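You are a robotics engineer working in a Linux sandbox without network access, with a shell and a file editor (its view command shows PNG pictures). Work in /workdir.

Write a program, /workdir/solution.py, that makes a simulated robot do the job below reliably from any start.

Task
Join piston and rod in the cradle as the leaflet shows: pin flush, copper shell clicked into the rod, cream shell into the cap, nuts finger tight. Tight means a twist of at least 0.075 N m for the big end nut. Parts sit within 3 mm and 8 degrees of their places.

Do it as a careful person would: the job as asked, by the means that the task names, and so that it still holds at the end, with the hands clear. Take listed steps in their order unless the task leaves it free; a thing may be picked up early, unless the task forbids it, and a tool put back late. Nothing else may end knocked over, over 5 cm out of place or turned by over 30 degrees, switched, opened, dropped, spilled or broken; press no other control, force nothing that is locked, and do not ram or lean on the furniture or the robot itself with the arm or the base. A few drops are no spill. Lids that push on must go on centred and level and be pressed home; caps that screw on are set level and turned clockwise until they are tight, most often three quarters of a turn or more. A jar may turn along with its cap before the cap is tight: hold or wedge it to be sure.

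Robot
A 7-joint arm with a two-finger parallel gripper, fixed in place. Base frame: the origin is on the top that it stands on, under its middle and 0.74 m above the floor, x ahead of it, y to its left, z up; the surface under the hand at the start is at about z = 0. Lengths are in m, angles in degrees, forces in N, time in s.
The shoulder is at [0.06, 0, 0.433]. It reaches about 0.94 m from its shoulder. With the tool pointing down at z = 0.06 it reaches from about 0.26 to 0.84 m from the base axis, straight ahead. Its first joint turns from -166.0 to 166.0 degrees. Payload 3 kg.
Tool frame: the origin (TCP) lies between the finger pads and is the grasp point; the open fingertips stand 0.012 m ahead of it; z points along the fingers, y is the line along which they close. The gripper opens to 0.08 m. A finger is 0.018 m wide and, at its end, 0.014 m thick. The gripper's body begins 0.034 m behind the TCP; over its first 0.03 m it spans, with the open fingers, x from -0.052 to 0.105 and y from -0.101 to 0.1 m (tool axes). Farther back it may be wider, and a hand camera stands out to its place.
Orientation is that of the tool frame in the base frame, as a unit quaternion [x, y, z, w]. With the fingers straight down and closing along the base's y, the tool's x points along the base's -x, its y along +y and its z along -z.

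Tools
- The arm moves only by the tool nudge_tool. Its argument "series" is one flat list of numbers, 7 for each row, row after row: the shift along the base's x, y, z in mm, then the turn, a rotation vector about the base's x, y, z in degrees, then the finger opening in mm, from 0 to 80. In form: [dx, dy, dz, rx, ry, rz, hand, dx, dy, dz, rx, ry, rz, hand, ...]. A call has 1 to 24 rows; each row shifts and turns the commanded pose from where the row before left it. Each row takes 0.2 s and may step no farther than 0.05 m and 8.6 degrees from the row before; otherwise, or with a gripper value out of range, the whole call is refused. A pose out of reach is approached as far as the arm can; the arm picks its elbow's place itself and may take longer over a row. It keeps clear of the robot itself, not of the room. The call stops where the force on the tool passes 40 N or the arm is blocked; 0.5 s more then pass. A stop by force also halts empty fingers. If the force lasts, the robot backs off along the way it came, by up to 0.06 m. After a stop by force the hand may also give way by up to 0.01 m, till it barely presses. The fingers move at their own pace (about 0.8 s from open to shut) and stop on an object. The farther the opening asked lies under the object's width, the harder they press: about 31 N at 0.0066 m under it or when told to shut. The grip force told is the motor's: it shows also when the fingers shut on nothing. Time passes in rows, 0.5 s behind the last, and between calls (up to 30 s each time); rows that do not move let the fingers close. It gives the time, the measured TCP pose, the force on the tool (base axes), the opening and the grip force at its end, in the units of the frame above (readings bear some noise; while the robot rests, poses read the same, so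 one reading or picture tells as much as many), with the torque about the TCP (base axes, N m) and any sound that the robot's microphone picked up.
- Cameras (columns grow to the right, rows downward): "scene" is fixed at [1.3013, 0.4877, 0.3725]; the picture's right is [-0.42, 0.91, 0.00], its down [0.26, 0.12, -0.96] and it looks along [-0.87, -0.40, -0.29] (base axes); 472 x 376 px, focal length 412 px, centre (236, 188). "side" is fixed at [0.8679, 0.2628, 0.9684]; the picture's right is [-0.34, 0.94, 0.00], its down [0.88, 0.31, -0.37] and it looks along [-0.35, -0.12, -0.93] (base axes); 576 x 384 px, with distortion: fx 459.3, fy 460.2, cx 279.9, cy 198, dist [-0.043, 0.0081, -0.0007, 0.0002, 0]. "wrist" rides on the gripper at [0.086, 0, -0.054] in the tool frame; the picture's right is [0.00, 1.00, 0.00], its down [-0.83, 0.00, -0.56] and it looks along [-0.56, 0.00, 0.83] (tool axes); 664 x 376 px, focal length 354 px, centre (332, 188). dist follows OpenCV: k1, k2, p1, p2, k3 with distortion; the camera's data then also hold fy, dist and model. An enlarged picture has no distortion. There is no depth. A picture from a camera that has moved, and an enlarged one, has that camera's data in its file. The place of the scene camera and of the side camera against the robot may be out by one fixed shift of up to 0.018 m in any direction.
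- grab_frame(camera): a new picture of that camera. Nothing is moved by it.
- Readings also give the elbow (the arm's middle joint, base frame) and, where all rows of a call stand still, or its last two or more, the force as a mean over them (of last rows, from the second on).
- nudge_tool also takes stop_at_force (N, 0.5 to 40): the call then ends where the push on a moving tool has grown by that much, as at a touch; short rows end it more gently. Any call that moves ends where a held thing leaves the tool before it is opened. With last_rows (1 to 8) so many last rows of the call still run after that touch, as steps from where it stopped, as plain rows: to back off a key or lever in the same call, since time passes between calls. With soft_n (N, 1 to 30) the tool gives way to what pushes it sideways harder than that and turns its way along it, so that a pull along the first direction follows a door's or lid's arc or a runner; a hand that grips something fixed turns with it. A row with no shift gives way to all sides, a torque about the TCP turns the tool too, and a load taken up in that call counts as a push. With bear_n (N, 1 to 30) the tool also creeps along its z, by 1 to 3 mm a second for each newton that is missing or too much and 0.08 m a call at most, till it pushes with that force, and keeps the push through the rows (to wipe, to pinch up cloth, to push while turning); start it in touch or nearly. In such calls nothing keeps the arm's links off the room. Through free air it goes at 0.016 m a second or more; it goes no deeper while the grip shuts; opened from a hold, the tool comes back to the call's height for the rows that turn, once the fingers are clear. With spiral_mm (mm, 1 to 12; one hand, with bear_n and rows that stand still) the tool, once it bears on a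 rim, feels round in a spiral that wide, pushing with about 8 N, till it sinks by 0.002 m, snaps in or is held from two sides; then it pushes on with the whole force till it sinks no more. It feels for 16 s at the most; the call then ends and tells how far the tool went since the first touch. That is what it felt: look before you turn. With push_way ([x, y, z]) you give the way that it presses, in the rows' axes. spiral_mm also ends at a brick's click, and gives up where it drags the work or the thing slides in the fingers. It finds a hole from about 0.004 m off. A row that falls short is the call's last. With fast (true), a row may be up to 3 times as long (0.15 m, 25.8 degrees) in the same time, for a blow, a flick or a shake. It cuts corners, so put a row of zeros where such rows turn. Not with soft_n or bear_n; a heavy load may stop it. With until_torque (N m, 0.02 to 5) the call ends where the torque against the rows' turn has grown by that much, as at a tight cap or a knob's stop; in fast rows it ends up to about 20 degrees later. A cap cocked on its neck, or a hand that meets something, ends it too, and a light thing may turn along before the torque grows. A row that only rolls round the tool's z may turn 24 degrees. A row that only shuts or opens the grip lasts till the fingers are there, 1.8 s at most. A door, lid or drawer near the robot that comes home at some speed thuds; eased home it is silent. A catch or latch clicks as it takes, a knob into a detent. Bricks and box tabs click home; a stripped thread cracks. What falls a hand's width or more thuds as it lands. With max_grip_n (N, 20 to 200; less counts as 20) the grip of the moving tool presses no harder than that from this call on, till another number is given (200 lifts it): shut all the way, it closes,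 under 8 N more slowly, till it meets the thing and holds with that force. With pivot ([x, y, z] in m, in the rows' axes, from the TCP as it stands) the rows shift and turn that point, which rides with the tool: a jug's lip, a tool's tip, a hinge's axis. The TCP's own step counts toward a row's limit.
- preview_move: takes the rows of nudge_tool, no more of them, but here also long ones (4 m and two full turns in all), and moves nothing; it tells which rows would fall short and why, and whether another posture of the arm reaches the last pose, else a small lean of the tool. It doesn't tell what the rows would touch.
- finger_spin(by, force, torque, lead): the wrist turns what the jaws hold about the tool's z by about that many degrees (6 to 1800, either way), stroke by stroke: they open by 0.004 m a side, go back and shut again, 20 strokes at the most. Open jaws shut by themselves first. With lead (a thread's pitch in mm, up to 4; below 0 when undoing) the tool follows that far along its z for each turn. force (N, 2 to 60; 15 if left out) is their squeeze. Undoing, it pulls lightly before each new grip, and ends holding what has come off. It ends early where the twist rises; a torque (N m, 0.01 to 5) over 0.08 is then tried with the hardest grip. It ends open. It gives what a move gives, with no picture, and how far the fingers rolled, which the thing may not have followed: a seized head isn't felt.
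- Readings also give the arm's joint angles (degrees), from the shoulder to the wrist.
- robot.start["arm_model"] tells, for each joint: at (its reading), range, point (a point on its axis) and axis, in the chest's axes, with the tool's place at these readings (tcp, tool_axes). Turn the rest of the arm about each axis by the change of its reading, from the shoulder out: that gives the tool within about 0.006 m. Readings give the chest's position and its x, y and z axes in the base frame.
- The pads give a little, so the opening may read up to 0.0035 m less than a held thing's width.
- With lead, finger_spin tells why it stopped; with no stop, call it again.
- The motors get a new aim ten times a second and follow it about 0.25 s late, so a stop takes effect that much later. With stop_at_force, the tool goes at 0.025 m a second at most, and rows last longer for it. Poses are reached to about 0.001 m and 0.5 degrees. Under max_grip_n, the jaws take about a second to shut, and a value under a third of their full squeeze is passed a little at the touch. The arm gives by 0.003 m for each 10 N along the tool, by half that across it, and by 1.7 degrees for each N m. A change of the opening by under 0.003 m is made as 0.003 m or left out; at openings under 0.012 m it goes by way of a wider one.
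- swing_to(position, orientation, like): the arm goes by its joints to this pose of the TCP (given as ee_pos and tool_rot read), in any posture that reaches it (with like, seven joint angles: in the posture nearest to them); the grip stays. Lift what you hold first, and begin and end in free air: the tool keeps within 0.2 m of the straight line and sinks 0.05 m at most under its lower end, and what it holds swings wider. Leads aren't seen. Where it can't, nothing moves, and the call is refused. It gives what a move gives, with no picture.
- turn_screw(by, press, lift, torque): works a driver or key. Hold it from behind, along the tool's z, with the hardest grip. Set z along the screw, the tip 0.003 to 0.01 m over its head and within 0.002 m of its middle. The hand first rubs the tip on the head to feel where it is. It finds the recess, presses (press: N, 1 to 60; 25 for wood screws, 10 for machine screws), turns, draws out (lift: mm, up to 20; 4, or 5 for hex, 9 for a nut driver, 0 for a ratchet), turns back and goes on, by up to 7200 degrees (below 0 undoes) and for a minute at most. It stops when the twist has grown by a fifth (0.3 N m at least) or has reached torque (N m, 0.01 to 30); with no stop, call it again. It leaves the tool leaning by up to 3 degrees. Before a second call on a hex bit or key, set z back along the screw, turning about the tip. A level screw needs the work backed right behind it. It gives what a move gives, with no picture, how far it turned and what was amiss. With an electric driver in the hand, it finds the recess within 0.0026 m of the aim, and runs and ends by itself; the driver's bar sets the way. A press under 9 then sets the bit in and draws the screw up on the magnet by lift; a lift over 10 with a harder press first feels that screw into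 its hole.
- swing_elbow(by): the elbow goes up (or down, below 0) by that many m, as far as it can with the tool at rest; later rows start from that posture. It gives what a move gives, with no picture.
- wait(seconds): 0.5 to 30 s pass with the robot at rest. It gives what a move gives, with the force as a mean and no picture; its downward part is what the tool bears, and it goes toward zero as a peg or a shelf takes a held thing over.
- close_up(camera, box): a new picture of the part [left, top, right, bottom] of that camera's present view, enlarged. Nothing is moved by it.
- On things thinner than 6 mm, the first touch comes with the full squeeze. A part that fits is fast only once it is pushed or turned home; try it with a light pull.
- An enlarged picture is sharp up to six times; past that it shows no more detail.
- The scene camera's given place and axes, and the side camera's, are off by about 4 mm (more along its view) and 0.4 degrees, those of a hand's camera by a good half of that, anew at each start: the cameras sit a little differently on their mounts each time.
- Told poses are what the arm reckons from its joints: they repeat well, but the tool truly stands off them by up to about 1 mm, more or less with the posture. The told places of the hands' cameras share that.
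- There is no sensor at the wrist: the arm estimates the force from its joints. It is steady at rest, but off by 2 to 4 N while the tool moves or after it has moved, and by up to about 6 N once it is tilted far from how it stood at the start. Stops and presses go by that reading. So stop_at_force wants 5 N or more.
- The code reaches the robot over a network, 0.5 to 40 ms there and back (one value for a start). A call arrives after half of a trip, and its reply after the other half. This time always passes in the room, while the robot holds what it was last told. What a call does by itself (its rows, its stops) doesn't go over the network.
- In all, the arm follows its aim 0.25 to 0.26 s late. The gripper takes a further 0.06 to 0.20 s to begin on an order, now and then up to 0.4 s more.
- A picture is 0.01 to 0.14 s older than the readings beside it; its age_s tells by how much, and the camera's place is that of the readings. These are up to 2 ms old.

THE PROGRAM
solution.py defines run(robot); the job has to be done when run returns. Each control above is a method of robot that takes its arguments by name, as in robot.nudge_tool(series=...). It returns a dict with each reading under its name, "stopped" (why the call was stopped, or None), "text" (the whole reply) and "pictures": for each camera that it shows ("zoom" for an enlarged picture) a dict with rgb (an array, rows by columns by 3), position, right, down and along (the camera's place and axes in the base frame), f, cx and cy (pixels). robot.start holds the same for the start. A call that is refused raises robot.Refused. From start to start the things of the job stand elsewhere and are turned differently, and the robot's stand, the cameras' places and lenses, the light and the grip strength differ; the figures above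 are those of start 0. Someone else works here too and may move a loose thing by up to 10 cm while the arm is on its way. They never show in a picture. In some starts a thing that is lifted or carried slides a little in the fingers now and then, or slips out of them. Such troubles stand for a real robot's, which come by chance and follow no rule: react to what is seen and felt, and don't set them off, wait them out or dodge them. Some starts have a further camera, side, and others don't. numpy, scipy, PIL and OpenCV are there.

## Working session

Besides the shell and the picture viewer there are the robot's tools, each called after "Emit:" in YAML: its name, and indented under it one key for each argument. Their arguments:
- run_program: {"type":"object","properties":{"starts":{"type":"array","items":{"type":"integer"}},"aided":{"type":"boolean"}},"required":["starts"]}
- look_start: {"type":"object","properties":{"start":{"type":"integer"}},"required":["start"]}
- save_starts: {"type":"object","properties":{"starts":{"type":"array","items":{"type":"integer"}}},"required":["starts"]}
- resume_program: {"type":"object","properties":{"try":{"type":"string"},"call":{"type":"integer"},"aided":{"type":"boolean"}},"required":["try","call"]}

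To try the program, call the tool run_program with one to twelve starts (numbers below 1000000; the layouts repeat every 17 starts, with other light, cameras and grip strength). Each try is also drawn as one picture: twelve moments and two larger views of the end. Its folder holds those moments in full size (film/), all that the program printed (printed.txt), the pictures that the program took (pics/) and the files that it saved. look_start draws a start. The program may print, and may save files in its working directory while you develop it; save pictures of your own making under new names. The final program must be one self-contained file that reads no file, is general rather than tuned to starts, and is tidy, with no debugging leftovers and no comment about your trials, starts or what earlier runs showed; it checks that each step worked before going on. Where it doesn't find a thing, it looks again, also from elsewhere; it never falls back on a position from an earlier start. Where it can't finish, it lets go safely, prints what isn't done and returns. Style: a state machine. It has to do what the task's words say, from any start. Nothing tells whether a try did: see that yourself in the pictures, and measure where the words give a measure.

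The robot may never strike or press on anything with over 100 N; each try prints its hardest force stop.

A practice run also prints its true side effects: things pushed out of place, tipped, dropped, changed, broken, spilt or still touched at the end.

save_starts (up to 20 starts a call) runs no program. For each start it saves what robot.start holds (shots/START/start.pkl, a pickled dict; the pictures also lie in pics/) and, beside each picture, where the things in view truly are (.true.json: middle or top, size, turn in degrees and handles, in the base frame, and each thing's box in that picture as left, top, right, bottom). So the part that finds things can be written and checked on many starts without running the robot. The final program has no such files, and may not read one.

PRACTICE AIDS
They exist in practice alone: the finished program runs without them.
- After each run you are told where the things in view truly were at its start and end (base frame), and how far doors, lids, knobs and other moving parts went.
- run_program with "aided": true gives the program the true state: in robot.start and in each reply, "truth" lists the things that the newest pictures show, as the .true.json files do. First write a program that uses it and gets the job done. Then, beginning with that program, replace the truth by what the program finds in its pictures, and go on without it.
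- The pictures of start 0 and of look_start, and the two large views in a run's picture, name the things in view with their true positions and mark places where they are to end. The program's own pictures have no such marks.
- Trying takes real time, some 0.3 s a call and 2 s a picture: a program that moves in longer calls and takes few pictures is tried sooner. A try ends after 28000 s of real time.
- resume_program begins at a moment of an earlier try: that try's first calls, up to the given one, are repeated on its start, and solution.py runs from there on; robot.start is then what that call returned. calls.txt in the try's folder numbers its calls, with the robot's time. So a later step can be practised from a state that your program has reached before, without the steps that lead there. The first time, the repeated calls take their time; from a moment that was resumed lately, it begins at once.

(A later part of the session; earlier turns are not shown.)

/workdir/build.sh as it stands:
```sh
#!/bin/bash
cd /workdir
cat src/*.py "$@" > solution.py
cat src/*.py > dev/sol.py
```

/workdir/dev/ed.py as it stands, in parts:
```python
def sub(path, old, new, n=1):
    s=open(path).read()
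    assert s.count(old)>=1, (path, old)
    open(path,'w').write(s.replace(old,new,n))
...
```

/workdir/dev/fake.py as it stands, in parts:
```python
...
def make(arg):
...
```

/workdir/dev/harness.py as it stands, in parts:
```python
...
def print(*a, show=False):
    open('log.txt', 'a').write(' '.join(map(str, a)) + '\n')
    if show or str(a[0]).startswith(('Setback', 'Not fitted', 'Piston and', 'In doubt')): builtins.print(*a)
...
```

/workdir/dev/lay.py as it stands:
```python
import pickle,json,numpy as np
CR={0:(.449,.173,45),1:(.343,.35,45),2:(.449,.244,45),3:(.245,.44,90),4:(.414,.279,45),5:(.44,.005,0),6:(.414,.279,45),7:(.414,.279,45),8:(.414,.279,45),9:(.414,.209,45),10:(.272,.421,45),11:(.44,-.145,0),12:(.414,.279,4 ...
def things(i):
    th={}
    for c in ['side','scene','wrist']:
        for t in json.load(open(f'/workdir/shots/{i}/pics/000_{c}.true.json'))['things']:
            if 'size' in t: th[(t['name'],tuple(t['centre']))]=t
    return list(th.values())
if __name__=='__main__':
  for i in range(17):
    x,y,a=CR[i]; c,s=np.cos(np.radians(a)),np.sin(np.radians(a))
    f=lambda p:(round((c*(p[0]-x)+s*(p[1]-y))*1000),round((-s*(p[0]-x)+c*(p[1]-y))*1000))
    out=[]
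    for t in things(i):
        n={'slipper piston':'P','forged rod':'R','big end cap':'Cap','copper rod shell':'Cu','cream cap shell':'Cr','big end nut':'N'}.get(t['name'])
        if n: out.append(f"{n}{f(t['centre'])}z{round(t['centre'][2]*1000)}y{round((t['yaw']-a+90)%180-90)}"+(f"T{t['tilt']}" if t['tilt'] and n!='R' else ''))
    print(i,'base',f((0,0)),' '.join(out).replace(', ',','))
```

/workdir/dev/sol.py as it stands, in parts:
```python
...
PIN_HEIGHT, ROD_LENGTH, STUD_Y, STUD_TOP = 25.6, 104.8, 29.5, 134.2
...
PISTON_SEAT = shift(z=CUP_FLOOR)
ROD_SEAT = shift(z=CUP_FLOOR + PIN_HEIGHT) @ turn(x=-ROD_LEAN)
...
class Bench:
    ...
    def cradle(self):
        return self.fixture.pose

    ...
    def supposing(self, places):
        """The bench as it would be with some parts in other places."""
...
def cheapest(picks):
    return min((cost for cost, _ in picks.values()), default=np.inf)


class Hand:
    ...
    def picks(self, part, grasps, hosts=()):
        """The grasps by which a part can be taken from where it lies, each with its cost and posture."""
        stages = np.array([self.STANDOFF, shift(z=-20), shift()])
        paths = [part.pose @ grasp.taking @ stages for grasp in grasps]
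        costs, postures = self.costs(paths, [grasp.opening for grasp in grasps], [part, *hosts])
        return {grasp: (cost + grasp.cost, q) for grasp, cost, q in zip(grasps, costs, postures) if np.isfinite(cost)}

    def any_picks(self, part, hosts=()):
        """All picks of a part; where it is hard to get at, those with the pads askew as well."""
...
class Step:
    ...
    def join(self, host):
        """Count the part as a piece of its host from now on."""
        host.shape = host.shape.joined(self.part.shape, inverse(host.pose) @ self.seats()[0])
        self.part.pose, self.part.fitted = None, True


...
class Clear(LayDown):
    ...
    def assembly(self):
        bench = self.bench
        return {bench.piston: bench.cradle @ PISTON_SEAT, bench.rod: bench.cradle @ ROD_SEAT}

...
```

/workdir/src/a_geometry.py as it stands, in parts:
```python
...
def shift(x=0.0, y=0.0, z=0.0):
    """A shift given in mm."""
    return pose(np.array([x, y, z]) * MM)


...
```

```bash
cd /workdir && cat src/f_sight.py src/i_job.py
```

```text
# ------------------------------------------------------------------------------------- sight

@dataclass
class Fit:
    evidence: float
    agreement: float
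    pose: np.ndarray


class Sight:
    """Finds and measures things with the hand camera."""

    def __init__(self, arm, bench):
        self.arm, self.bench = arm, bench

    def heading(self, T):
        return np.degrees(np.arctan2(T[1, 0], T[0, 0]))

    def find_cradle(self):
        """Look down from high up, bearing by bearing, until the cradle shows."""
        arm = self.arm
        unknown = STAND + Boxes([[-1000, 1000, -1000, 1000, -100, 290]])
        arm.glide(moved(arm.pose, EZ * max(0.38 - arm.pose[2, 3], 0)), step=40)
        ahead = np.degrees(np.arctan2(arm.pose[1, 3], arm.pose[0, 3]))
        for reach, bearing in product((0.5, 0.68), sorted(range(-80, 121, 40), key=lambda b: abs(b - ahead))):
            target = apply(turn(z=bearing), reach * EX)
            arm.travel_to_best([arm.camera_at(target, 520, bearing, dip) for dip in (75, 85)], [0, 0], unknown)
            view = arm.picture()
            for spot in green_spots(view):
                T = match(CRADLE, [pose(spot) @ turn(z=a) for a in range(0, 360, 4)], view, 70, 3)[0]
                close = arm.picture(apply(T, CRADLE.middle), 0.14)
                T = match(CRADLE, [T @ turn(z=a) for a in range(-6, 7)], close, 20, 1.5)[0]
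                T = refine(CRADLE, T, [close], spread([5, 5, 3], [0.3, 0.3, 2]), (2, 1.5, 1, 0.7))
                if agreement(CRADLE, T, [close]) > 0.6:
                    self.bench.fixture.pose = pose(T[:3, 3] * [1, 1, 0]) @ turn(z=self.heading(T))
                    return
        raise Setback('the cradle is nowhere to be seen')

    def calibrate(self):
        """Measure the cradle from several sides, and with it how the camera sits on the hand."""
        arm, bench = self.arm, self.bench
        target, views = apply(bench.cradle, [0, 0.01, 0.05]), []
        ways = list(product((230, 280), range(0, 360, 20), (45, 60, 75)))
        for k in range(4):
            tools = [arm.camera_at(target, *way) for way in ways]
            costs = [way[0] / 100 + sum(4 * np.exp(-apart(T, view.tool)[1] / 40) for view in views)
                     for way, T in zip(ways, tools)]
            arm.travel_to_best(tools, costs, bench.obstacles())
            views.append(arm.picture(target, 0.11))
        arm.set_grip(30)
        tips = arm.picture(apply(arm.pose, [0.005, 0, 0.003]), 0.02), fingertips(arm.opening)
        arm.set_grip(80)
        arm.correction, bench.fixture.pose = calibrate(bench.cradle, views, *tips)
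        if agreement(CRADLE, bench.cradle, views) < 0.65 or agreement(tips[1], np.eye(4), tips[:1]) < 0.35:
            arm.correction = np.eye(4)
            raise Setback('the pictures of the cradle do not agree')

    def stand_back(self, x, y, heading=0, dip=90):
        """Take the camera high over a place given in the cradle's frame."""
        arm, bench = self.arm, self.bench
        ways = list(product((290, 330, 380), (0, 180, 30, -30, 150, 210, 90, 270), range(dip, dip - 31, -10)))
        tools = [arm.camera_at(apply(bench.cradle, [x * MM, y * MM, 0]), far, self.heading(bench.cradle) + heading + a, down)
                 for far, a, down in ways]
        costs = [far / 30 + 4 * abs(np.sin(np.radians(a))) + (dip - down) / 8 for far, a, down in ways]
        arm.travel_to_best(tools, costs, bench.obstacles())

    def unexplained(self, view):
        """Which edges of a picture lie where parts can be, and belong to nothing that is known."""
        bench, pixels = self.bench, np.argwhere(view.edges)[:, ::-1]
        points = view.on_plane(pixels, bench.ground(view.on_plane(pixels, 0.01))[:, None] + 4 * MM)
        known = (bench.things() + LINES.at(bench.cradle) + view.hand.grown(2).at(view.pose)).grown(3)
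        x, y, _ = apply(inverse(bench.cradle), points).T / MM
        return (abs(x) < 590) & (-232 < y) & (y < 160) & ~known.block(view.eye, points)

    def candidates(self, part, view, guesses, radius, count):
        """The likeliest unlike poses of a part, within radius mm of the guesses."""
        shape, others, unlike = part.shape, self.bench.scenery(part), []
        for T in match(shape, guesses, view, radius, max(1, shape.radius / MM / 20))[:200]:
            if len(unlike) < count and all(apart(T @ twin, other)[1] > 20 for other in unlike for twin in part.twins):
                unlike.append(T)
        poses = [match(shape, T @ wobbles(shape), view, 4, 0.8)[0] for T in unlike]
        poses = [refine(shape, T, [view], spread(4, 6), (1.5, 1, 0.7, 0.4), others, sway=0) for T in poses]
        return sorted(poses, key=lambda T: -evidence(shape, T, [view], others))

    def look(self, middle, radius, ways, costs, earlier=()):
        """A picture of a sphere from one of the ways (distance, heading, dip), unlike the earlier views."""
        tools = [self.arm.camera_at(middle, *way) for way in ways]
        eyes = (tools @ self.arm.mount)[:, :3, 3]
        for view in earlier:
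            costs = costs + 6 * np.exp(-(angle(eyes - middle, view.eye - middle) / 40) ** 2)
        self.arm.travel_to_best(tools, costs, self.bench.obstacles())
        return self.arm.picture(middle, radius)

    def look_at(self, part, earlier=()):
        """A picture of a loose part from where least hides it."""
        near = max(135, 2.3 * part.shape.radius / MM + 30)
        ways = list(product((near, near + 50, near + 120, near + 180), range(0, 360, 20), (40, 56, 72)))
        things, points = self.bench.supports() + self.bench.things(part), apply(part.pose, part.shape.corners[::7]) + EZ * 2 * MM
        eyes = [(self.arm.camera_at(part.middle, *way) @ self.arm.mount)[:3, 3] for way in ways]
        costs = np.array([8 * things.block(eye, points).mean() + way[0] / 60 + abs(way[2] - 52) / 50
                          for way, eye in zip(ways, eyes)])
        return self.look(part.middle, part.shape.radius * 1.1 + 0.012, ways, costs, earlier)

    def fit(self, part, views, guess, doubt, reach=1.5, hosts=(), **options):
        """Refine a guess at a part's pose, with its hosts as anchors; returns the evidence, agreement and pose."""
        others, anchors = self.bench.scenery(part, *hosts), [(host.shape, host.pose) for host in hosts]
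        reaches = [r for r in (2, 1.5, 1, 0.7, 0.4, 0.25) if r <= reach]
        T = refine(part.shape, guess, views, doubt, reaches, others, anchors, **options)
        return Fit(evidence(part.shape, T, views, others + anchors), agreement(part.shape, T, views, others + anchors), T)

    def track(self, part, views, strays, radius, doubt, reach=1.5, **options):
        """Fit a part where it should be or, if the pictures clearly say so, in one of the stray poses."""
        fits = [self.fit(part, views, match(part.shape, strays, view, radius, 0.5, level=False)[0], doubt, 1, **options)
                for view in views]
        stray = max(fits, key=lambda fit: fit.evidence)
        expected = self.fit(part, views, part.pose, doubt, reach, **options)
        return stray if stray.evidence > expected.evidence + 0.15 * abs(expected.evidence) + 5 else expected

    def measure(self, part):
        """Measure a loose part from two sides; returns the views."""
        shape, others, fits = part.shape, self.bench.scenery(part), []
        views = [self.look_at(part)]
        guesses = np.concatenate([part.pose @ wobbles(shape), self.bench.lying(part, part.middle, anyhow=True)])
        for T in self.candidates(part, views[0], guesses, 15, 4):
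            if agreement(shape, T, [views[0]], others) > 0.5 or evidence(shape, T, [views[0]], others) > 60:
                if len(views) == 1:
                    part.pose = T
                    views.append(self.look_at(part, views))
                ray = unit(apply(T, shape.middle) - views[0].eye) * MM
                for guess in match(shape, [moved(T, ray * k) for k in np.arange(-20, 20, 0.5)], views[1], 1, 0.45)[:3:2]:
                    fits.append(self.fit(part, views, guess, spread(2, 4), 1))
        best = max(fits, key=lambda fit: fit.evidence, default=None)
        if not best or best.agreement < 0.55 or best.evidence < 100:
            raise Lost(part, 'is not where it seemed to be')
        part.pose = best.pose
        if shape is SHELL and (max(redness(view, part.pose) for view in views) > 0.5) != (part is self.bench.copper):
            raise Lost(part, 'was taken for the other shell')
        part.pose = self.bench.settled(part)
        return views

    def sightings(self, part, views):
        """Where a part may lie, going by some overviews: the likeliest places first, and tilted poses last."""
        shape, tried = part.shape, []
        spots = [(busy, view, view.on_plane(pixel, 0.025)) for view in views
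                 for pixel, busy in zip(*busy_spots(view, self.unexplained(view), shape.radius, 4))]
        spots.sort(key=lambda spot: -spot[0])
        for anyhow, count in ((False, 12), (True, 6)):
            found = [(self.candidates(part, view, self.bench.lying(part, spot, anyhow),
                                      max(0.7 * shape.radius / MM, 14), 1 + 2 * anyhow)[0], [view])
                     for busy, view, spot in spots[:count] if busy > 0.2 * spots[0][0]]
            for T, where in sorted(found, key=lambda pair: -evidence(shape, *pair)):
                middle = apply(T, shape.middle)
                if agreement(shape, T, where) > 0.58 and all(np.linalg.norm(middle - p) > 0.015 for p in tried):
                    tried.append(middle)
                    yield T

    def search(self, part, views):
        """Look closely wherever some overviews seem to show a part; returns whether it was there."""
        for part.pose in self.sightings(part, views):
            try:
                self.measure(part)
                return True
            except Setback:
                part.pose = None
        return False

    def survey(self):
        """Look the bench over, from ever other places, until no part is missing."""
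        bench = self.bench
        for first, y, heading, dip in [(-260, -40, 0, 90), (-200, -20, 0, 90), (-320, 20, 90, 65), (-260, -90, 30, 70)]:
            views = []
            for x in range(first, 431, 125):
                with suppress(Unreachable):
                    self.stand_back(x, y, heading, dip)
                    views.append(self.arm.mosaic())
            if all(self.search(part, views) for part in bench.missing()):
                return
        raise Setback(f'the {bench.missing()[0].name} is nowhere to be seen')


# ------------------------------------------------------------------------------ state machine

class Job:
    """The states of the job; each does its work and returns the next one."""
    PATIENCE = 8                # rounds that one step of the leaflet may take

    def __init__(self, robot):
        self.arm, self.bench = Arm(robot), Bench()
        self.sight = Sight(self.arm, self.bench)
        self.hand = Hand(self.arm, self.bench, self.sight)
        bench = self.bench
        self.steps = [SeatPiston(self, bench.piston, [bench.fixture]),
                      StandRod(self, bench.rod, [bench.piston, bench.fixture]),
                      InsertPin(self, bench.pin, [bench.piston, bench.rod]),
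                      ClickShell(self, bench.copper, bench.rod, shift(z=ROD_LENGTH)),
                      ClickShell(self, bench.cream, bench.cap, turn(y=180)),
                      FitCap(self, bench.cap, [bench.rod]),
                      RunNut(self, bench.nuts[0], 1),
                      RunNut(self, bench.nuts[1], -1)]
        self.precautions = [Clear(step, step.part) for step in self.steps[2:]]
        self.task = self.plan = None
        self.oriented = False
        self.rounds = Counter()

    def run(self):
        state = self.orient
        while state:
            try:
                state = state()
            except Lost as loss:
                print(f'Setback: {loss}.')
                loss.part.pose, loss.part.engaged = None, False
                state = self.recover
            except Setback as setback:
                print(f'Setback: {setback}.')
                self.hand.regrets += self.plan.tools if self.plan else []
                state = self.recover

    def undone(self):
        return [step for step in self.steps if not step.part.fitted]

    def orient(self):
        self.sight.find_cradle()
        self.sight.calibrate()
        self.oriented = True
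        return self.choose

    def choose(self):
        self.plan = None
        if not self.undone():
            return self.review
        self.task = step = self.undone()[0]
        if self.bench.missing():
            self.sight.survey()
        if step.part is self.bench.rod and self.precautions:
            return self.make_room
        self.rounds[step] += 1
        if self.rounds[step] > self.PATIENCE:
            return self.leave
        if step.part.engaged:
            return self.check
        self.task, self.plan = step.prepare()
        return self.fetch

    def make_room(self):
        precaution = self.precautions[0]
        self.rounds[precaution] += 1
        if self.rounds[precaution] > 3 or not precaution.needed():
            self.precautions.remove(precaution)
            return self.choose
        self.task, self.plan = precaution.prepare()
        return self.fetch

    def fetch(self):
        self.hand.pick(self.task.part, self.plan)
        self.hand.carry(self.plan.path[0], self.plan.place_posture)
        self.hand.aim()
        return self.fit

    def fit(self):
        self.task.fit(self.plan)
        return self.check

    def check(self):
        self.task.check()
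        self.task.finish()
        return self.choose

    def review(self):
        """Make sure that the later steps have not undone the first ones."""
        for step in self.steps[:3]:
            try:
                step.check()
            except Setback as setback:
                print(f'In doubt: {setback}.')
        return self.leave

    def recover(self):
        self.plan = None
        self.rounds['setbacks'] += 1
        if self.rounds['setbacks'] > 3 * self.PATIENCE:
            return self.leave
        if self.hand.part:
            self.hand.put_back()
        return self.choose if self.oriented else self.orient

    def leave(self):
        with suppress(Setback):
            if self.hand.part:
                self.hand.put_back()
        with suppress(Setback):
            if self.oriented:
                self.sight.stand_back(0, -40)
        undone = ', '.join(step.part.name for step in self.undone())
        print(f'Not fitted: {undone}.' if undone else 'Piston and rod are joined.')


def run(robot):
    Job(robot).run()
```

```bash
cd /workdir && cat dev/fake.py dev/harness.py
```

```text
"""kinematics-only stand-in. usage: fake.py 3 4:7 ... (layout:seed moves a part / drops one)"""
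import sys, pickle, time, traceback; sys.path.insert(0,'/workdir/dev')
import sol
from sol import *
import lay
np.set_printoptions(precision=2, suppress=True, linewidth=200)
class Refused(Exception): pass
class Fake:
    Refused=Refused
    def __init__(s,i):
        s.start=pickle.load(open(f'/workdir/shots/{i}/start.pkl','rb')); s.kin=Kinematics(s.start); s.q=np.radians(s.start['joint angles'])
        s.kin.limits=np.radians(s.start['arm_model']['range'])
        s.aim=s.kin.tools([s.q])[0]; s.open=80; s.width=0; s.swings=0; s.spun=0
    def reply(s,stopped=None,text=''):
        T=s.kin.tools([s.q])[0]
        return {'ee_pos':T[:3,3],'tool_rot':Rotation.from_matrix(T[:3,:3]).as_quat(),'joint angles':np.degrees(s.q),'opening':max(s.open,s.width)*MM,'force':[0,0,0],'text':text,'stopped':stopped}
    def nudge_tool(s,series,**o):
        for r in np.reshape(series,(-1,7)):
            s.aim=pose(s.aim[:3,3]+r[:3]*MM,(turn(*r[3:6])@s.aim)[:3,:3]); s.open=r[6]
            if r[6]>s.width: s.width=0
        q,ok=s.kin.solve(s.aim,s.q,ease=0.0); s.q=q[0]
        return s.reply(None if ok[0] else 'out of reach', 'heard: snap' if o.get('stop_at_force')==5 else '')
    def swing_to(s,position,orientation,like):
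        s.aim=pose(position,Rotation.from_quat(orientation).as_matrix()); s.q=s.kin.solve(s.aim,np.radians(like),ease=0)[0][0]; s.swings+=1
        return s.reply()
    def finger_spin(s,by,**o):
        s.width=0; s.open=21; return s.reply('the twist at the wrist rose to the torque asked for')
class Pic:
    def __init__(s,arm): s.pose=s.nominal=arm.pose@arm.mount; s.eye=s.pose[:3,3]; s.tool=arm.pose
Arm.picture=lambda s,*a:Pic(s)
Arm.mosaic=lambda s:Pic(s)
Sight.track=lambda s,part,v,strays,*a,**k:Fit(200,.9,strays[0] if part.engaged and 'nut' in part.name else part.pose)
def measure(s,part):
    v=[s.look_at(part)]; v.append(s.look_at(part,v)); return v
Sight.measure=measure
_pick=Hand.pick
def pick(s,part,plan):
    g=s.arm.set_grip
    def sg(o,**k):
        if o==0: s.arm.robot.width=plan.grasp.width
        g(o,**k)
    s.arm.set_grip=sg
    try: _pick(s,part,plan)
    finally: del s.arm.set_grip
Hand.pick=pick
def from_truth(job, things):
    b = job.bench; nuts = list(b.nuts)
    names = {'slipper piston': b.piston, 'forged rod': b.rod, 'big end cap': b.cap, 'copper rod shell': b.copper, 'cream cap shell': b.cream, 'bright piston pin': b.pin}
    h = job.sight.heading(b.cradle)
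    for t in things:
        p = (nuts.pop() if nuts else None) if t['name'] == 'big end nut' else names.get(t['name'])
        if not p: continue
        R = turn(z=t['yaw']) @ p.rests[0]
        if p is b.rod: R = turn(z=h + (t['yaw'] - h - 83 + 90) % 180 - 90) @ ON_FACE
        if p is b.pin: R = turn(z=h)
        p.pose = pose(t['centre']) @ R @ pose(-p.shape.middle)
    if b.pin.pose is None: b.pin.pose=b.cradle@shift(230,10,20)
def real_layout(job,i):
    """poses as measured in a real run of this layout, if there is one"""
    try: st=pickle.load(open(f'/workdir/dev/layout{i}.pkl','rb'))
    except FileNotFoundError: return False
    job.bench.fixture.pose=st[0]
    for p,T in zip(job.bench.parts,st[1]): p.pose=T
    return True
def displace(job,part,rng,drop):
    b=job.bench; old=part.pose
    for _ in range(500):
        d=rng.uniform(-1,1,2)*(0.25 if drop else 0.1)
        if np.linalg.norm(d)>(0.25 if drop else 0.1): continue
        R=old[:3,:3]
        if drop: R=(turn(z=rng.uniform(0,360))@part.rests[rng.integers(len(part.rests))])[:3,:3]
        mid=apply(old,part.shape.middle)+[*d,0]
        T=b.rested(part.shape,pose(mid,R)@pose(-part.shape.middle))
        g=b.ground(apply(T,part.shape.hull)); c=apply(inverse(b.cradle),mid)/MM
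        if np.ptp(g)<1e-6 and part.shape.boxes.gap(T,b.things(part))[0]>2 and -215<c[1]<140 and abs(c[0])<420 and np.hypot(mid[0]-.06,mid[1])<0.8 and np.hypot(mid[0],mid[1])>0.28:
            part.pose=T; return f"{'drop' if drop else 'move'} {part.name} {c.round()} up{T[2,:3].round(1)}"
    return 'none'
LOG=[]
class Dev(Job):
    def choose(s):
        if s.event and s.undone() and s.undone()[0].part is s.event[0]:
            LOG.append(displace(s,*s.event)); s.event=None
        s.t=time.time(); return super().choose()
    def fetch(s):
        p=s.plan; LOG.append(f"{type(s.task).__name__[:3]}:{s.task.part.name[:3]} c{p.cost:.1f}"+(' skew' if p.grasp.skew else '')+(f" {time.time()-s.t:.0f}s" if time.time()-s.t>6 else ''))
        if s.stop and s.stop(s): raise StopIteration
        return super().fetch()
    def recover(s):
        if s.rounds['setbacks']>=4: return s.leave
        return super().recover()
    stop=None
sol.print=lambda *a: LOG.append('\n  !! '+a[0]) if str(a[0]).startswith(('Setback','Not fitted')) else None
def make(arg):
    i,_,seed=arg.partition(':'); i=int(i)
    job=Dev(Fake(i)); b=job.bench; job.event=None
    if not real_layout(job,i):
        x,y,a=lay.CR[i]; b.fixture.pose=pose([x,y,0])@turn(z=a); from_truth(job,lay.things(i))
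    job.oriented=True; job.orient=job.choose
    if seed:
        rng=np.random.default_rng([i,int(seed)]); job.event=(b.parts[int(seed)%8],rng,int(seed)>=100)
    return job
def why(job, tools, opening, touched, without=()):
    b = job.bench
    obs = dict(table=TABLE.at(b.cradle), board=BOARD.at(b.cradle), stand=STAND, **{n: B.at(b.cradle) for n, B in dict(rails=RAILS, chocks=CHOCKS, fixture=FIXTURE, bolts=BOLTS, leaflet=LEAFLET).items()}, **{p.name: p.shape.boxes.at(p.pose) for p in b.known(*without)})
    for T in tools:
        out = [(bn, n, round(float(g), 1)) for bn, body in dict(hand=HAND, wrist=WRIST, fingers=fingers(opening)).items() for n, B in obs.items()
               if (g := body.gap(T, B)[0]) < 2.5 and not (bn == 'fingers' and (n in [p.name for p in touched] or n in ('table', 'board') and g > -1.5))]
        q,c=job.arm.kinematics.postures(T, b.obstacles(*without))
        print('   ', out, np.degrees(q[0]).round(), c)
if __name__=='__main__':
    for arg in sys.argv[1:]:
        LOG.clear(); t=time.time(); job=make(arg)
        try: job.run()
        except Exception: LOG.append(traceback.format_exc())
        print(arg,'OK' if not job.undone() else 'FAIL',f'{time.time()-t:.0f}s swings {job.arm.robot.swings} |',' | '.join(LOG),flush=True)


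# ======================= dev harness
import pickle, time, os, sys, traceback
from PIL import Image
np.set_printoptions(precision=2, suppress=True, linewidth=200)
BASE_CALLS = 0
class Proxy:
    def __init__(self, robot, n):
        self._r, self.n, self.start, self.Refused = robot, n, robot.start, robot.Refused
        self.truth = {}
    def __getattr__(self, name):
        def f(**a):
            self.n += 1
            t = time.time()
            r = getattr(self._r, name)(**a)
            if name not in ('close_up', 'grab_frame'):
                ser = np.reshape(a['series'], (-1, 7)) if 'series' in a else None
                opts = {k: v for k, v in a.items() if k not in ('series', 'position', 'orientation', 'like')}
                std = ('clock', 'ee_pos', 'tool_rot', 'force', 'wrist_torque', 'opening', 'grasp_force', 'joint', 'elbow', 'chest', 'truth', 'mean force', 'stops so far')
                extra = [l for l in r['text'].splitlines() if not l.startswith(std) and l != r['stopped']]
                if VERBOSE and name != 'swing_to' or extra or r['stopped']:
                    print(f' #{self.n} {name}', '' if ser is None else f'{ser[:, :6].sum(0)} g{ser[-1, 6]:.0f}', opts or '',
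                      np.array(r['ee_pos']) * 1000, 'F', r['force'], 'T', r['wrist_torque'], f"o{r['opening']*1000:.1f}/{r['grasp_force']}",
                      np.round(r['joint angles']).astype(int).tolist() if name == 'swing_to' else '', (r['stopped'] or '').replace('the force on the tool changed by as much as was asked; the commanded pose now lies on the row', 'FORCE')[:200], extra or '')
            return r
        return f
VERBOSE = False
def draw(view, things):
    im = view.rgb.copy()
    for k, (shape, T) in enumerate(things):
        pts, _ = view.visible(shape, T, things[:k] + things[k + 1:], count=500)
        for x, y in view.project(apply(T, pts)):
            im[int(round(y)), int(round(x))] = (255, 0, 255) if k else (0, 255, 0)
    return im
_picture = Arm.picture
def picture(self, *a, **k):
    v = _picture(self, *a, **k); v.n = self.robot.n; return v
Arm.picture = picture
def overlay(self, part, views, T):
    for v in views:
        Image.fromarray(draw(v, [(part.shape, T)] + self.bench.scenery(part))).save(f'ov_{v.n:04d}.jpg', quality=90)
_track = Sight.track
def track(self, part, views, *a, **k):
    f = _track(self, part, views, *a, **k)
    d = inverse(part.pose) @ f.pose
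    print(f'  track {part.name} {[v.n for v in views]} {f.agreement:.2f}/{f.evidence:.0f} moved', (apply(d, part.shape.middle) - part.shape.middle) / MM, Rotation.from_matrix(d[:3, :3]).as_rotvec(degrees=True), 'sway', (views[-1].pose - views[-1].nominal)[:3, 3] / MM)
    overlay(self, part, views, f.pose)
    return f
Sight.track = track
_measure = Sight.measure
def measure(self, part):
    before = part.middle
    try: views = _measure(self, part)
    except Setback as e:
        print('  measure failed', e, self.arm.robot.n, apply(inverse(self.bench.cradle), before) / MM); raise
    o = self.bench.scenery(part)
    print(f'  measure {part.name} {[v.n for v in views]} {agreement(part.shape, part.pose, views, o):.2f}/{evidence(part.shape, part.pose, views, o):.0f}', apply(inverse(self.bench.cradle), part.middle) / MM, 'up', part.pose[2, :3], 'moved', (part.middle - before) / MM)
    overlay(self, part, views, part.pose)
    return views
Sight.measure = measure
def save(job):
    a = job.arm
    pickle.dump(dict(start={k: v for k, v in a.robot.start.items() if k != 'truth'}, corr=a.correction, aim=a.aim, grip=a.grip, cradle=job.bench.cradle,
        parts=[(p.pose, p.fitted) for p in job.bench.parts], solids=[p.shape.solids if len(p.shape.solids) != len(q.shape.solids) else None for p, q in zip(job.bench.parts, Bench().parts)]), open(f'state_{a.robot.n}.pkl', 'wb'))
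    print('== saved', a.robot.n, 't', a.reply['clock'], 'real', round(time.time() - T0), 'cpu', round(time.process_time()))
T0 = time.time()
def begin(robot, cls, path=None):
    if not path:
        return cls(Proxy(robot, 0))
    st = pickle.load(open('/workdir/runs/' + path, 'rb'))
    p = Proxy(robot, int(path.split('_')[-1][:-4])); now = p.start; p.start = st['start']
    job = cls(p); job.arm.read(now); job.arm.correction, job.arm.aim, job.arm.grip, job.bench.fixture.pose = st['corr'], st['aim'], st['grip'], st['cradle']
    for part, (T, f) in zip(job.bench.parts, st['parts']): part.pose, part.fitted = T, f
    for part, s in zip(job.bench.parts, st['solids']):
        if s: part.shape = Shape(s)
    job.oriented = True
    return job
def from_truth(job, things):
    b = job.bench; nuts = list(b.nuts)
    names = {'slipper piston': b.piston, 'forged rod': b.rod, 'big end cap': b.cap, 'copper rod shell': b.copper, 'cream cap shell': b.cream, 'bright piston pin': b.pin}
    h = job.sight.heading(b.cradle)
    for t in things:
        p = nuts.pop() if t['name'] == 'big end nut' else names.get(t['name'])
        if not p: continue
        R = turn(z=t['yaw']) @ p.rests[0]
        if p is b.rod: R = turn(z=h + (t['yaw'] - h - 83 + 90) % 180 - 90) @ ON_FACE
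        if p is b.pin: R = turn(z=h)
        p.pose = pose(t['centre']) @ R @ pose(-p.shape.middle)
class Dev(Job):
    def choose(self):
        if getattr(self, 'saved', None) != self.arm.robot.n: save(self)
        self.saved = self.arm.robot.n
        return super().choose()
    def fetch(self):
        p = self.plan
        print('plan', type(self.task).__name__, self.task.part.name, f'cost {p.cost:.1f} w{p.grasp.width} skew {p.grasp.skew} tilt {tilt_of(p.tools[0]):.0f} > {tilt_of(p.tools[1]):.0f}', np.degrees(p.pick_posture).round(), np.degrees(p.place_posture).round())
        return super().fetch()
    def recover(self):
        if self.rounds['setbacks'] >= MAX_SETBACKS: return self.leave
        return super().recover()
MAX_SETBACKS = 8
def run(robot):
    try: begin(robot, Dev).run()
    except Exception: print(traceback.format_exc(), show=True)
def why(job, tools, opening, touched, without=()):
    b = job.bench
    obs = dict(table=TABLE.at(b.cradle), board=BOARD.at(b.cradle), stand=STAND, **{n: B.at(b.cradle) for n, B in dict(rails=RAILS, chocks=CHOCKS, fixture=FIXTURE, bolts=BOLTS, leaflet=LEAFLET).items()}, **{p.name: p.shape.boxes.at(p.pose) for p in b.known(*without)})
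    for T in tools:
        out = [(bn, n, round(float(g), 1)) for bn, body in dict(hand=HAND, wrist=WRIST, fingers=fingers(opening)).items() for n, B in obs.items()
               if (g := body.gap(T, B)[0]) < 2.5 and not (bn == 'fingers' and (n in [p.name for p in touched] or n in ('table', 'board') and g > -1.5))]
        print('   ', out, job.arm.kinematics.postures(T, b.obstacles(*without))[1])
import builtins
_log = []
def print(*a, show=False):
    open('log.txt', 'a').write(' '.join(map(str, a)) + '\n')
    if show or str(a[0]).startswith(('Setback', 'Not fitted', 'Piston and', 'In doubt')): builtins.print(*a)
_redness = redness
def redness(v, T):
    r = _redness(v, T); print('  redness', round(float(r), 2)); return r
```

```bash
cd /workdir && ./build.sh && cat > dev/t20.py <<'EOF'
from fake import *
for i in sys.argv[1:]:
    job=make(i); b=job.bench; out=[]
    for c in job.precautions:
        now=job.hand.any_picks(c.part)
        asm={**c.assembly(), b.cap: b.cradle@ROD_SEAT@shift(z=ROD_LENGTH), c.part:c.part.pose}
        with b.supposing(asm):
            l=job.hand.any_picks(c.part); f=job.hand.picks(c.part,c.part.grasps)
        out.append(f"{c.part.name[:3]} {cheapest(now):.1f}/{len(now)}>{cheapest(l):.1f}/{len(l)} f{cheapest(f):.1f}")
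    print(i,' | '.join(out),flush=True)
EOF
export OMP_NUM_THREADS=1; cd dev; (python3 t20.py 0 1 2 3 4 5 6 7 8 & python3 t20.py 9 10 11 12 13 14 15 16; wait) | sort -n
```

```text
0 pin 0.9/96>0.9/93 f2.0 | cop 0.1/122>0.1/121 finf | cre 0.1/191>0.1/149 finf | cap 0.2/120>0.1/107 f0.1 | fir 0.5/139>0.5/136 finf | sec 0.1/523>0.1/529 f0.2
1 pin 0.9/63>0.9/55 f2.3 | cop 0.5/119>0.5/112 finf | cre 0.4/97>0.1/95 finf | cap 0.1/56>0.1/50 f0.1 | fir 1.2/55>1.2/46 finf | sec 0.1/471>0.1/239 finf
2 pin 0.9/67>0.9/62 f2.7 | cop 0.1/250>0.1/229 f0.2 | cre 0.1/273>0.1/202 f0.2 | cap 0.5/109>0.5/68 f0.5 | fir 0.1/474>0.1/299 f0.2 | sec 2.0/28>2.0/28 finf
3 pin 1.0/59>1.0/56 f2.5 | cop 0.5/23>0.5/19 finf | cre 0.1/256>0.1/162 f0.2 | cap 0.2/80>0.2/80 f0.2 | fir 0.1/193>0.2/134 finf | sec 0.7/38>0.7/33 finf
4 pin 0.9/68>0.9/60 f2.3 | cop 0.1/311>0.1/214 f0.2 | cre 0.1/348>0.3/319 f0.5 | cap 0.1/45>0.1/40 f0.1 | fir 0.1/458>0.1/399 f0.2 | sec 0.1/489>0.1/455 f0.3
5 pin 0.9/88>0.9/80 f2.0 | cop 1.4/48>1.4/48 finf | cre 1.6/43>1.6/43 finf | cap 0.1/85>0.1/62 f0.1 | fir 1.1/56>1.1/56 f2.8 | sec 0.3/523>0.1/597 f0.4
6 pin 1.0/56>1.0/54 f2.5 | cop 0.9/87>0.3/131 f0.3 | cre 0.5/72>0.5/64 finf | cap 0.3/90>0.3/95 f0.3 | fir 0.1/432>0.1/305 f0.2 | sec 0.1/377>0.1/275 f0.2
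7 pin 0.9/61>0.9/57 f2.7 | cop 0.5/171>0.6/101 finf | cre 0.1/142>0.1/125 f1.1 | cap 0.1/111>0.1/77 f0.1 | fir 0.2/504>0.1/617 f0.4 | sec 0.4/269>0.4/253 f1.1
8 pin 0.9/78>0.9/70 f2.2 | cop 4.1/3>inf/0 finf | cre 0.1/292>0.1/192 f0.2 | cap 1.0/32>1.0/32 finf | fir 0.1/155>0.6/91 finf | sec 2.2/3>inf/0 finf
9 pin 0.9/90>0.9/88 f2.2 | cop 0.5/132>0.1/170 f0.1 | cre 0.2/138>0.6/95 finf | cap 0.1/91>0.2/111 f0.2 | fir 0.4/162>0.4/123 f1.5 | sec 0.7/181>0.2/96 finf
10 pin 1.0/57>1.0/52 f2.1 | cop 0.3/147>0.3/147 f0.3 | cre 0.2/279>0.2/197 finf | cap 0.1/95>0.1/72 f0.1 | fir 0.2/530>0.2/425 f0.4 | sec 0.2/515>0.2/368 f0.3
11 pin 0.9/74>0.9/78 f2.1 | cop 0.2/266>0.2/272 finf | cre 0.1/282>0.1/280 f0.2 | cap 0.1/64>0.1/63 f0.1 | fir 0.1/240>0.1/230 f0.3 | sec 0.1/559>0.1/304 finf
12 pin 0.9/68>0.9/60 f2.3 | cop 0.2/290>0.1/253 f1.6 | cre 0.1/346>0.1/282 f0.2 | cap 0.1/161>0.1/161 f0.1 | fir 0.6/29>0.6/27 finf | sec 1.5/44>1.6/14 finf
13 pin 1.0/69>1.0/59 f2.0 | cop 0.4/85>0.4/81 finf | cre 0.2/183>0.4/103 finf | cap 0.2/76>0.2/45 f0.2 | fir 0.2/405>0.2/278 f0.3 | sec 1.0/93>0.5/75 finf
14 pin 0.9/61>0.9/54 f2.5 | cop 1.0/125>1.0/126 finf | cre 0.5/261>0.5/170 f0.5 | cap 1.6/15>1.6/14 f1.6 | fir 0.1/609>0.1/589 f0.2 | sec 1.2/22>1.2/22 finf
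15 pin 0.9/86>0.9/86 f2.1 | cop 0.4/86>0.4/86 f0.4 | cre 0.1/153>0.1/267 f0.4 | cap 1.2/30>1.2/13 finf | fir 0.1/285>0.1/309 f0.2 | sec 0.2/490>0.2/490 f0.2
16 pin 0.9/103>0.9/90 f2.1 | cop 0.5/166>0.1/237 f0.4 | cre 0.1/280>0.1/250 f0.3 | cap 0.1/81>0.1/74 f0.1 | fir 0.9/34>1.0/14 finf | sec 0.3/335>0.3/333 f0.3
```

```bash
cd /workdir && cat src/b_models.py
```

```text
# ------------------------------------------------------------------------------------ models
# The cradle's frame has its origin on the table under the cup, x along the board and y toward
# the post. A part's frame has x along its bore and z upward, as the part sits in the cradle.

BORE = turn(*[120 / np.sqrt(3)] * 3)            # lays a solid of revolution along x
BOARD_TOP, PLATE_TOP, CUP_FLOOR = 12.0, 24.0, 45.8
PIN_HEIGHT, ROD_LENGTH, STUD_Y, STUD_TOP = 25.6, 104.8, 29.5, 134.2
CAP_HEIGHT, CAP_BACK, NUT_HEIGHT, PITCH, PIN_LENGTH = 19.6, 29.3, 13.4, 1.25, 54.0
ROD_LEAN = 7.0
PISTON_SEAT = shift(z=CUP_FLOOR)
ROD_SEAT = shift(z=CUP_FLOOR + PIN_HEIGHT) @ turn(x=-ROD_LEAN)

CRADLE = Shape([
    loft([[(x, y, z) for x, y in rounded_square(half, 7)] for half, z in [(80, 12), (80, 23.2), (79, 24.2)]]),
    block(-55, 55, -75, -60.8, 24.2, 24.3),
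    lathe([(37.8, 45), (37.8, 53.9), (32.9, 53.9), (32, 52), (32, CUP_FLOOR)]),
    block(-11.8, 11.8, 56, 73.6, 24.2, 160.3),
    put(ROD_SEAT, block(-16.9, 16.9, 37.3, 48.3, 83.3, 99)),
    *[put(ROD_SEAT, prism([(s * 10.5, 37.3), (s * 10.5, 31), (s * 12.5, 28.6), (s * 15, 28.6), (s * 16.9, 31),
                           (s * 16.9, 37.3)], 83.3, 99)) for s in (1, -1)]])
PISTON = Shape([
    lathe([(30.8, 0.5), (30.8, 11.6)]),
    *twice(arc(27.9, 31, 11.6, 47.1, 46, 134, 11),
           put(shift(z=PIN_HEIGHT) @ BORE, tube(8.2, 12.45, 11.3, 26.3)),
           block(18, 20.9, 11, 22, 11.6, 35.6), block(18, 20.9, -22, -11, 11.6, 35.6))])
ROD = Shape([
    put(BORE, tube(8.7, 12.3, -9.85, 9.85)),
    put(BORE, prism([(-8.5, 9), (8.5, 9), (14.45, 81), (-14.45, 81)], -6.5, 6.5)),
    put(shift(z=ROD_LENGTH) @ BORE, arc(21.65, 27.6, -10, 10, 180, 360)),
    *twice(block(-10, 10, 21.8, 36.5, 87.3, ROD_LENGTH),
           put(shift(y=STUD_Y), lathe([(3.7, ROD_LENGTH), (3.7, STUD_TOP - 1), (2.7, STUD_TOP)], n=16)))])
PIN = Shape([put(BORE, tube(4.3, 7.9, -26.8, 26.8))])
SHELL = Shape([put(BORE, arc(19.5, 21.5, -9.82, 9.82, 180, 360))])
CAP_SECTIONS = [(37.4, 0, CAP_HEIGHT), (21.65, 0, CAP_HEIGHT), (21.2, 4.4, CAP_HEIGHT), (19.4, 9.6, CAP_HEIGHT),
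                (17.2, 13.1, 21.6), (14.7, 15.9, 23.4), (11.95, 18.05, 24.9), (11.9, 18.1, 29.3), (8.1, 20.1, 29.3),
                (4.1, 21.3, 29.3)]              # y, and the lowest and highest z there
CAP = Shape([
    loft([[(-10, y, low), (10, y, low), (10, y, high), (-10, y, high)]
          for y, low, high in [*CAP_SECTIONS, (0, 21.65, 29.3), *np.array(CAP_SECTIONS[::-1]) * [-1, 1, 1]]]),
    *twice(loft([[(4.6 * np.cos(a), max(STUD_Y + 4.6 * np.sin(a), inner), z) for a in np.arange(16) * np.pi / 8]
                 for inner, z in [(27.6, 0), (0, CAP_HEIGHT)]]))])
NUT = Shape([lathe([(7.5, -5.7), (7.5, 5.7)], n=6), tube(4.3, 6.3, -NUT_HEIGHT / 2, NUT_HEIGHT / 2, 24)])

# The furniture of the job in the cradle's frame. The leaflet is allowed any place behind the board.
LEVEL = Boxes([[-1000, 1000, -1000, 1000, -100, 0]])
TABLE = Boxes([[-600, 600, -235, 420, -100, 0]])
BOARD = Boxes([[-310, 310, -170, 130, 0, BOARD_TOP]])
RAILS = Boxes([[-310, -296, -160, 120, 12, 25], [296, 310, -160, 120, 12, 25]])
CHOCKS = Boxes([[215, 245, -4, 3, 12, 17], [215, 245, 17, 24, 12, 17]])
FIXTURE = (Boxes([[-80, 80, -80, 80, 12, 24.5], [-12, 12, 56, 74, 24, 161]])
           + sum((Boxes([[-38, 38, -16, 16, 24, 54]]).at(turn(z=a)) for a in (0, 45, 90, 135)), Boxes())
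           + Boxes([[-17, 17, 37.3, 49, 83, 100], [-17, -10.5, 28, 38, 83, 100],
                    [10.5, 17, 28, 38, 83, 100]]).at(ROD_SEAT))
BOLTS = Boxes([[x - 7, x + 7, y - 7, y + 7, 24, 30] for x in (-69, 69) for y in (-69, 69)])
LINES = Boxes([[-55, 55, -75, -61, 24, 27], [-310, 310, -170, -169, 0, 14], [-310, 310, 129, 130, 0, 14]])
CLUTTER = Boxes([[-500, 500, -250, 150, 0, 90]])       # where parts that are not yet found may stand
LEAFLET = Boxes([[-330, 330, 0, 330, -150, 0]]).at(shift(y=152) @ turn(x=54))

# The robot's stand and column in the base frame, and the hand in the tool's frame.
STAND = Boxes([[-210, 152, -132, 217, 68, 102], [-80, 130, -70, 70, 100, 520], [-200, -120, 150, 230, 100, 1200]])
HAND = Boxes([[-21, 21, -103, 103, -65, -34], [-32, 32, -104, 104, -112, -65], [-54, -30, -17, 17, -83, -42],
              [72, 108, -20, 20, -86, -48], [28, 80, -10, 10, -104, -74]])
WRIST = sum((Boxes([[-47, 47, -33, 33, -290, -110]]).at(turn(z=a)) for a in (0, 90)),
            Boxes([[-42, 42, -95, 108, -152, -110]]))
MOUNT = shift(85.7, 0, -54.8) @ turn(y=-34.24) @ turn(z=90)


def fingers(opening):
    """The boxes of both fingers at an opening in mm."""
    parts = [(6.3, 14.2, 8, 11.9), (8.1, 14.2, 8, 10.6), (8.9, 14.2, -5.5, 8.9), (10.5, 19, -14, -5.5),
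             (10.5, 25, -34, -14)]
    finger = Boxes([[-half, half, opening / 2, opening / 2 + thick, z0, z1] for half, thick, z0, z1 in parts])
    return finger + finger.at(turn(z=180))


def fingertips(opening):
    """The shape of both fingertips, which tells where the camera sits on its mount."""
    side = [(8.8, -5.5), (8.8, 8.6), (7.9, 10.5), (6, 11.8), (-6, 11.8), (-7.9, 10.5), (-8.8, 8.6), (-8.8, -5.5)]
    return Shape(twice(*[loft([[(x, opening / 2 + y, z) for x, z in side] for y in ends])
                         for ends in [(0, 9.3), (9.3, 14.2)]]))
```

```bash
cd /workdir && cat dev/ed.py && python3 - <<'EOF'
import sys; sys.path.insert(0,'dev')
from ed import *
sub('src/h_steps.py', """        bench = self.bench
        return {bench.piston: bench.cradle @ PISTON_SEAT, bench.rod: bench.cradle @ ROD_SEAT}

    def needed(self):
        with self.bench.supposing(self.assembly()):
""", """        bench, rod = self.bench, self.bench.cradle @ ROD_SEAT
        return {bench.piston: bench.cradle @ PISTON_SEAT, bench.rod: rod, bench.cap: rod @ shift(z=ROD_LENGTH)}

    def needed(self):
        with self.bench.supposing({**self.assembly(), self.part: self.part.pose}):
""")
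EOF
./build.sh; export OMP_NUM_THREADS=1; (python3 dev/fake.py 8 & python3 dev/fake.py 6; wait); ./build.sh dev/harness.py
```

```text
def sub(path, old, new, n=1):
    s=open(path).read()
    assert s.count(old)>=1, (path, old)
    open(path,'w').write(s.replace(old,new,n))
def between(path, a, b, new):
    s=open(path).read()
    i=s.index(a); j=s.index(b,i+1) if b else len(s)
    open(path,'w').write(s[:i]+new+s[j:])
8 OK 53s swings 190 | Sea:pis c3.2 | Cle:cop c8.5 skew 6s | Cle:sec c5.9 skew 6s | Sta:rod c3.7 | Ins:pin c3.6 | Cli:cop c3.1 | Lay:cap c5.1 | Cli:cre c1.0 | Lay:cap c7.2 | Fit:cap c1.9 | Lay:fir c3.6 | Run:fir c2.0 | Run:sec c5.0
6 OK 56s swings 161 | Sea:pis c2.4 | Sta:rod c3.7 | Ins:pin c4.2 | Cli:cop c2.1 | Lay:cre c4.1 | 
  !! Setback: the arm cannot get to a place to look from. | Cli:cre c1.0 | Lay:cap c7.2 | Fit:cap c1.8 | Run:fir c2.0 | Run:sec c2.0
```

Emit:
run_program:
  starts: [2,7,11,8]

```text
start 2: the program ran to its end; ended at 686 s after 540 calls; force stops 0; side effects: none; picture: runs/026_start2/film.png
truly, at the start (base frame, m): slipper piston middle [0.314, 0.18, 0.036], turned 161.0 degrees; forged rod middle [0.379, 0.033, 0.022], turned -54.0 degrees; bright piston pin middle [0.604, 0.414, 0.02], turned -42.0 degrees; big end cap middle [0.546, 0.16, 0.027], turned 88.0 degrees; copper rod shell middle [0.525, 0.401, 0.023], turned -59.0 degrees; cream cap shell middle [0.625, 0.208, 0.023], turned -143.0 degrees; big end nut middle [0.633, 0.543, 0.007], turned 97.0 degrees; big end nut middle [0.601, 0.311, 0.019], turned -44.0 degrees; piston cradle middle [0.449, 0.244, 0.089], turned 45.0 degrees; piston job board middle [0.463, 0.23, 0.012], turned 45.0 degrees; piston leaflet middle [0.179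, 0.432, 0.133], turned 38.0 degrees
truly, at the end (base frame, m): slipper piston middle [0.449, 0.244, 0.07], turned 45.0 degrees; forged rod middle [0.443, 0.249, 0.132], turned -135.0 degrees; bright piston pin middle [0.448, 0.244, 0.071], turned -45.0 degrees; big end cap middle [0.421, 0.098, 0.022], turned 133.0 degrees; copper rod shell middle [0.44, 0.252, 0.164], turned 44.0 degrees; cream cap shell middle [0.418, 0.101, 0.022], turned 53.0 degrees; big end nut middle [0.633, 0.543, 0.007], turned 97.0 degrees; big end nut middle [0.601, 0.311, 0.019], turned -44.0 degrees; piston cradle middle [0.449, 0.244, 0.089], turned 45.0 degrees; piston job board middle [0.463, 0.23, 0.012], turned 45.0 degrees; piston leaflet middle [0.179, 0.432, 0.133], turned 38.0 degrees
Setback: the rod has slipped out of the fingers.
Setback: the copper shell has slipped out of the fingers.
Setback: the cap has slipped out of the fingers.
Setback: the cap cannot be got at.
Setback: the cap cannot be got at.
Setback: the cap cannot be got at.
Setback: the cap cannot be got at.
Setback: the cap cannot be got at.
Setback: the cap cannot be got at.
Not fitted: cap, first nut, second nut.

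start 7: the program ran to its end; ended at 958 s after 473 calls; force stops 0; side effects: none; picture: runs/026_start7/film.png
truly, at the start (base frame, m): slipper piston middle [0.273, 0.211, 0.036], turned -168.0 degrees; forged rod middle [0.344, 0.068, 0.022], turned -52.0 degrees; bright piston pin middle [0.569, 0.449, 0.02], turned -41.0 degrees; big end cap middle [0.496, 0.183, 0.027], turned 169.0 degrees; copper rod shell middle [0.506, 0.374, 0.023], turned 141.0 degrees; cream cap shell middle [0.443, 0.435, 0.023], turned 18.0 degrees; big end nut middle [0.755, 0.339, 0.007], turned 176.0 degrees; big end nut middle [0.523, 0.1, 0.007], turned 127.0 degrees; piston leaflet middle [0.241, 0.549, 0.133], turned 52.0 degrees; piston cradle middle [0.414, 0.279, 0.089], turned 45.0 degrees; piston job board middle [0.428, 0.265, 0.012], turned 45.0 degrees
truly, at the end (base frame, m): slipper piston middle [0.414, 0.279, 0.069], turned -135.0 degrees; forged rod middle [0.409, 0.285, 0.132], turned -135.0 degrees; bright piston pin middle [0.414, 0.279, 0.071], turned -45.0 degrees; big end cap middle [0.403, 0.29, 0.19], turned -136.0 degrees; copper rod shell middle [0.406, 0.288, 0.164], turned -135.0 degrees; cream cap shell middle [0.403, 0.29, 0.186], turned -134.0 degrees; big end nut middle [0.423, 0.27, 0.205], turned 119.0 degrees; big end nut middle [0.382, 0.312, 0.197], turned 121.0 degrees; piston cradle middle [0.414, 0.279, 0.089], turned 45.0 degrees; piston job board middle [0.428, 0.265, 0.012], turned 45.0 degrees; piston leaflet middle [0.241, 0.549, 0.133], turned 52.0 degrees
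Piston and rod are joined.

start 11: the program ran to its end; ended at 1064 s after 539 calls; force stops 0; side effects: none; picture: runs/026_start11/film.png
truly, at the start (base frame, m): slipper piston middle [0.23, -0.14, 0.036], turned 0.0 degrees; forged rod middle [0.241, -0.245, 0.022], turned -98.0 degrees; bright piston pin middle [0.67, -0.135, 0.02], turned -87.0 degrees; big end cap middle [0.581, -0.101, 0.027], turned -57.0 degrees; copper rod shell middle [0.598, -0.176, 0.023], turned 74.0 degrees; cream cap shell middle [0.622, -0.354, 0.011], turned 136.0 degrees; big end nut middle [0.507, -0.283, 0.019], turned 94.0 degrees; big end nut middle [0.453, -0.336, 0.007], turned 57.0 degrees; piston leaflet middle [0.446, 0.127, 0.133], turned -5.0 degrees; crane pump handle middle [0.88, 0.382, 0.374], turned to -0.0 degrees (shut 0.0, open 40.0)
truly, at the end (base frame, m): slipper piston middle [0.44, -0.146, 0.069], turned -1.0 degrees; forged rod middle [0.44, -0.138, 0.132], turned 179.0 degrees; bright piston pin middle [0.44, -0.146, 0.071], turned -91.0 degrees; big end cap middle [0.44, -0.13, 0.19], turned -1.0 degrees; copper rod shell middle [0.44, -0.134, 0.164], turned -1.0 degrees; cream cap shell middle [0.44, -0.13, 0.186], turned 179.0 degrees; big end nut middle [0.439, -0.158, 0.205], turned 76.0 degrees; big end nut middle [0.441, -0.1, 0.197], turned 16.0 degrees; piston cradle middle [0.44, -0.145, 0.089], turned 0.0 degrees; piston job board middle [0.44, -0.165, 0.012], turned 0.0 degrees; piston leaflet middle [0.446, 0.127, 0.133], turned -5.0 degrees
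truly, parts that move: crane pump handle turns from 0 (shut) to 40 (open) degrees: -0 at the start, -0 to -0 on the way, -0 at the end
Setback: the copper shell has slipped out of the fingers.
Piston and rod are joined.

start 8: the program ran to its end; ended at 1154 s after 604 calls; force stops 0; side effects: none; picture: runs/026_start8/film.png
truly, at the start (base frame, m): slipper piston middle [0.262, 0.134, 0.036], turned 45.0 degrees; forged rod middle [0.344, 0.068, 0.022], turned -51.0 degrees; bright piston pin middle [0.569, 0.449, 0.02], turned -44.0 degrees; big end cap middle [0.54, 0.143, 0.021], turned 66.0 degrees; copper rod shell middle [0.76, 0.427, 0.011], turned 96.0 degrees; cream cap shell middle [0.59, 0.301, 0.023], turned 152.0 degrees; big end nut middle [0.501, 0.343, 0.019], turned -121.0 degrees; big end nut middle [0.36, 0.369, 0.019], turned 117.0 degrees; piston leaflet middle [0.18, 0.498, 0.133], turned 50.0 degrees
truly, at the end (base frame, m): slipper piston middle [0.414, 0.279, 0.069], turned 44.0 degrees; forged rod middle [0.408, 0.284, 0.132], turned -136.0 degrees; bright piston pin middle [0.414, 0.279, 0.071], turned 134.0 degrees; big end cap middle [0.403, 0.29, 0.19], turned 44.0 degrees; copper rod shell middle [0.405, 0.287, 0.164], turned -137.0 degrees; cream cap shell middle [0.403, 0.29, 0.186], turned 45.0 degrees; big end nut middle [0.382, 0.312, 0.198], turned -178.0 degrees; big end nut middle [0.422, 0.27, 0.205], turned 179.0 degrees; piston cradle middle [0.414, 0.279, 0.089], turned 45.0 degrees; piston job board middle [0.428, 0.265, 0.012], turned 45.0 degrees; piston leaflet middle [0.18, 0.498, 0.133], turned 50.0 degrees
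truly, parts that move: crane pump handle turns from 0 (shut) to 40 (open) degrees: -0 at the start, -0 to -0 on the way, -0 at the end
Setback: the pictures of the cradle do not agree.
Piston and rod are joined.
```

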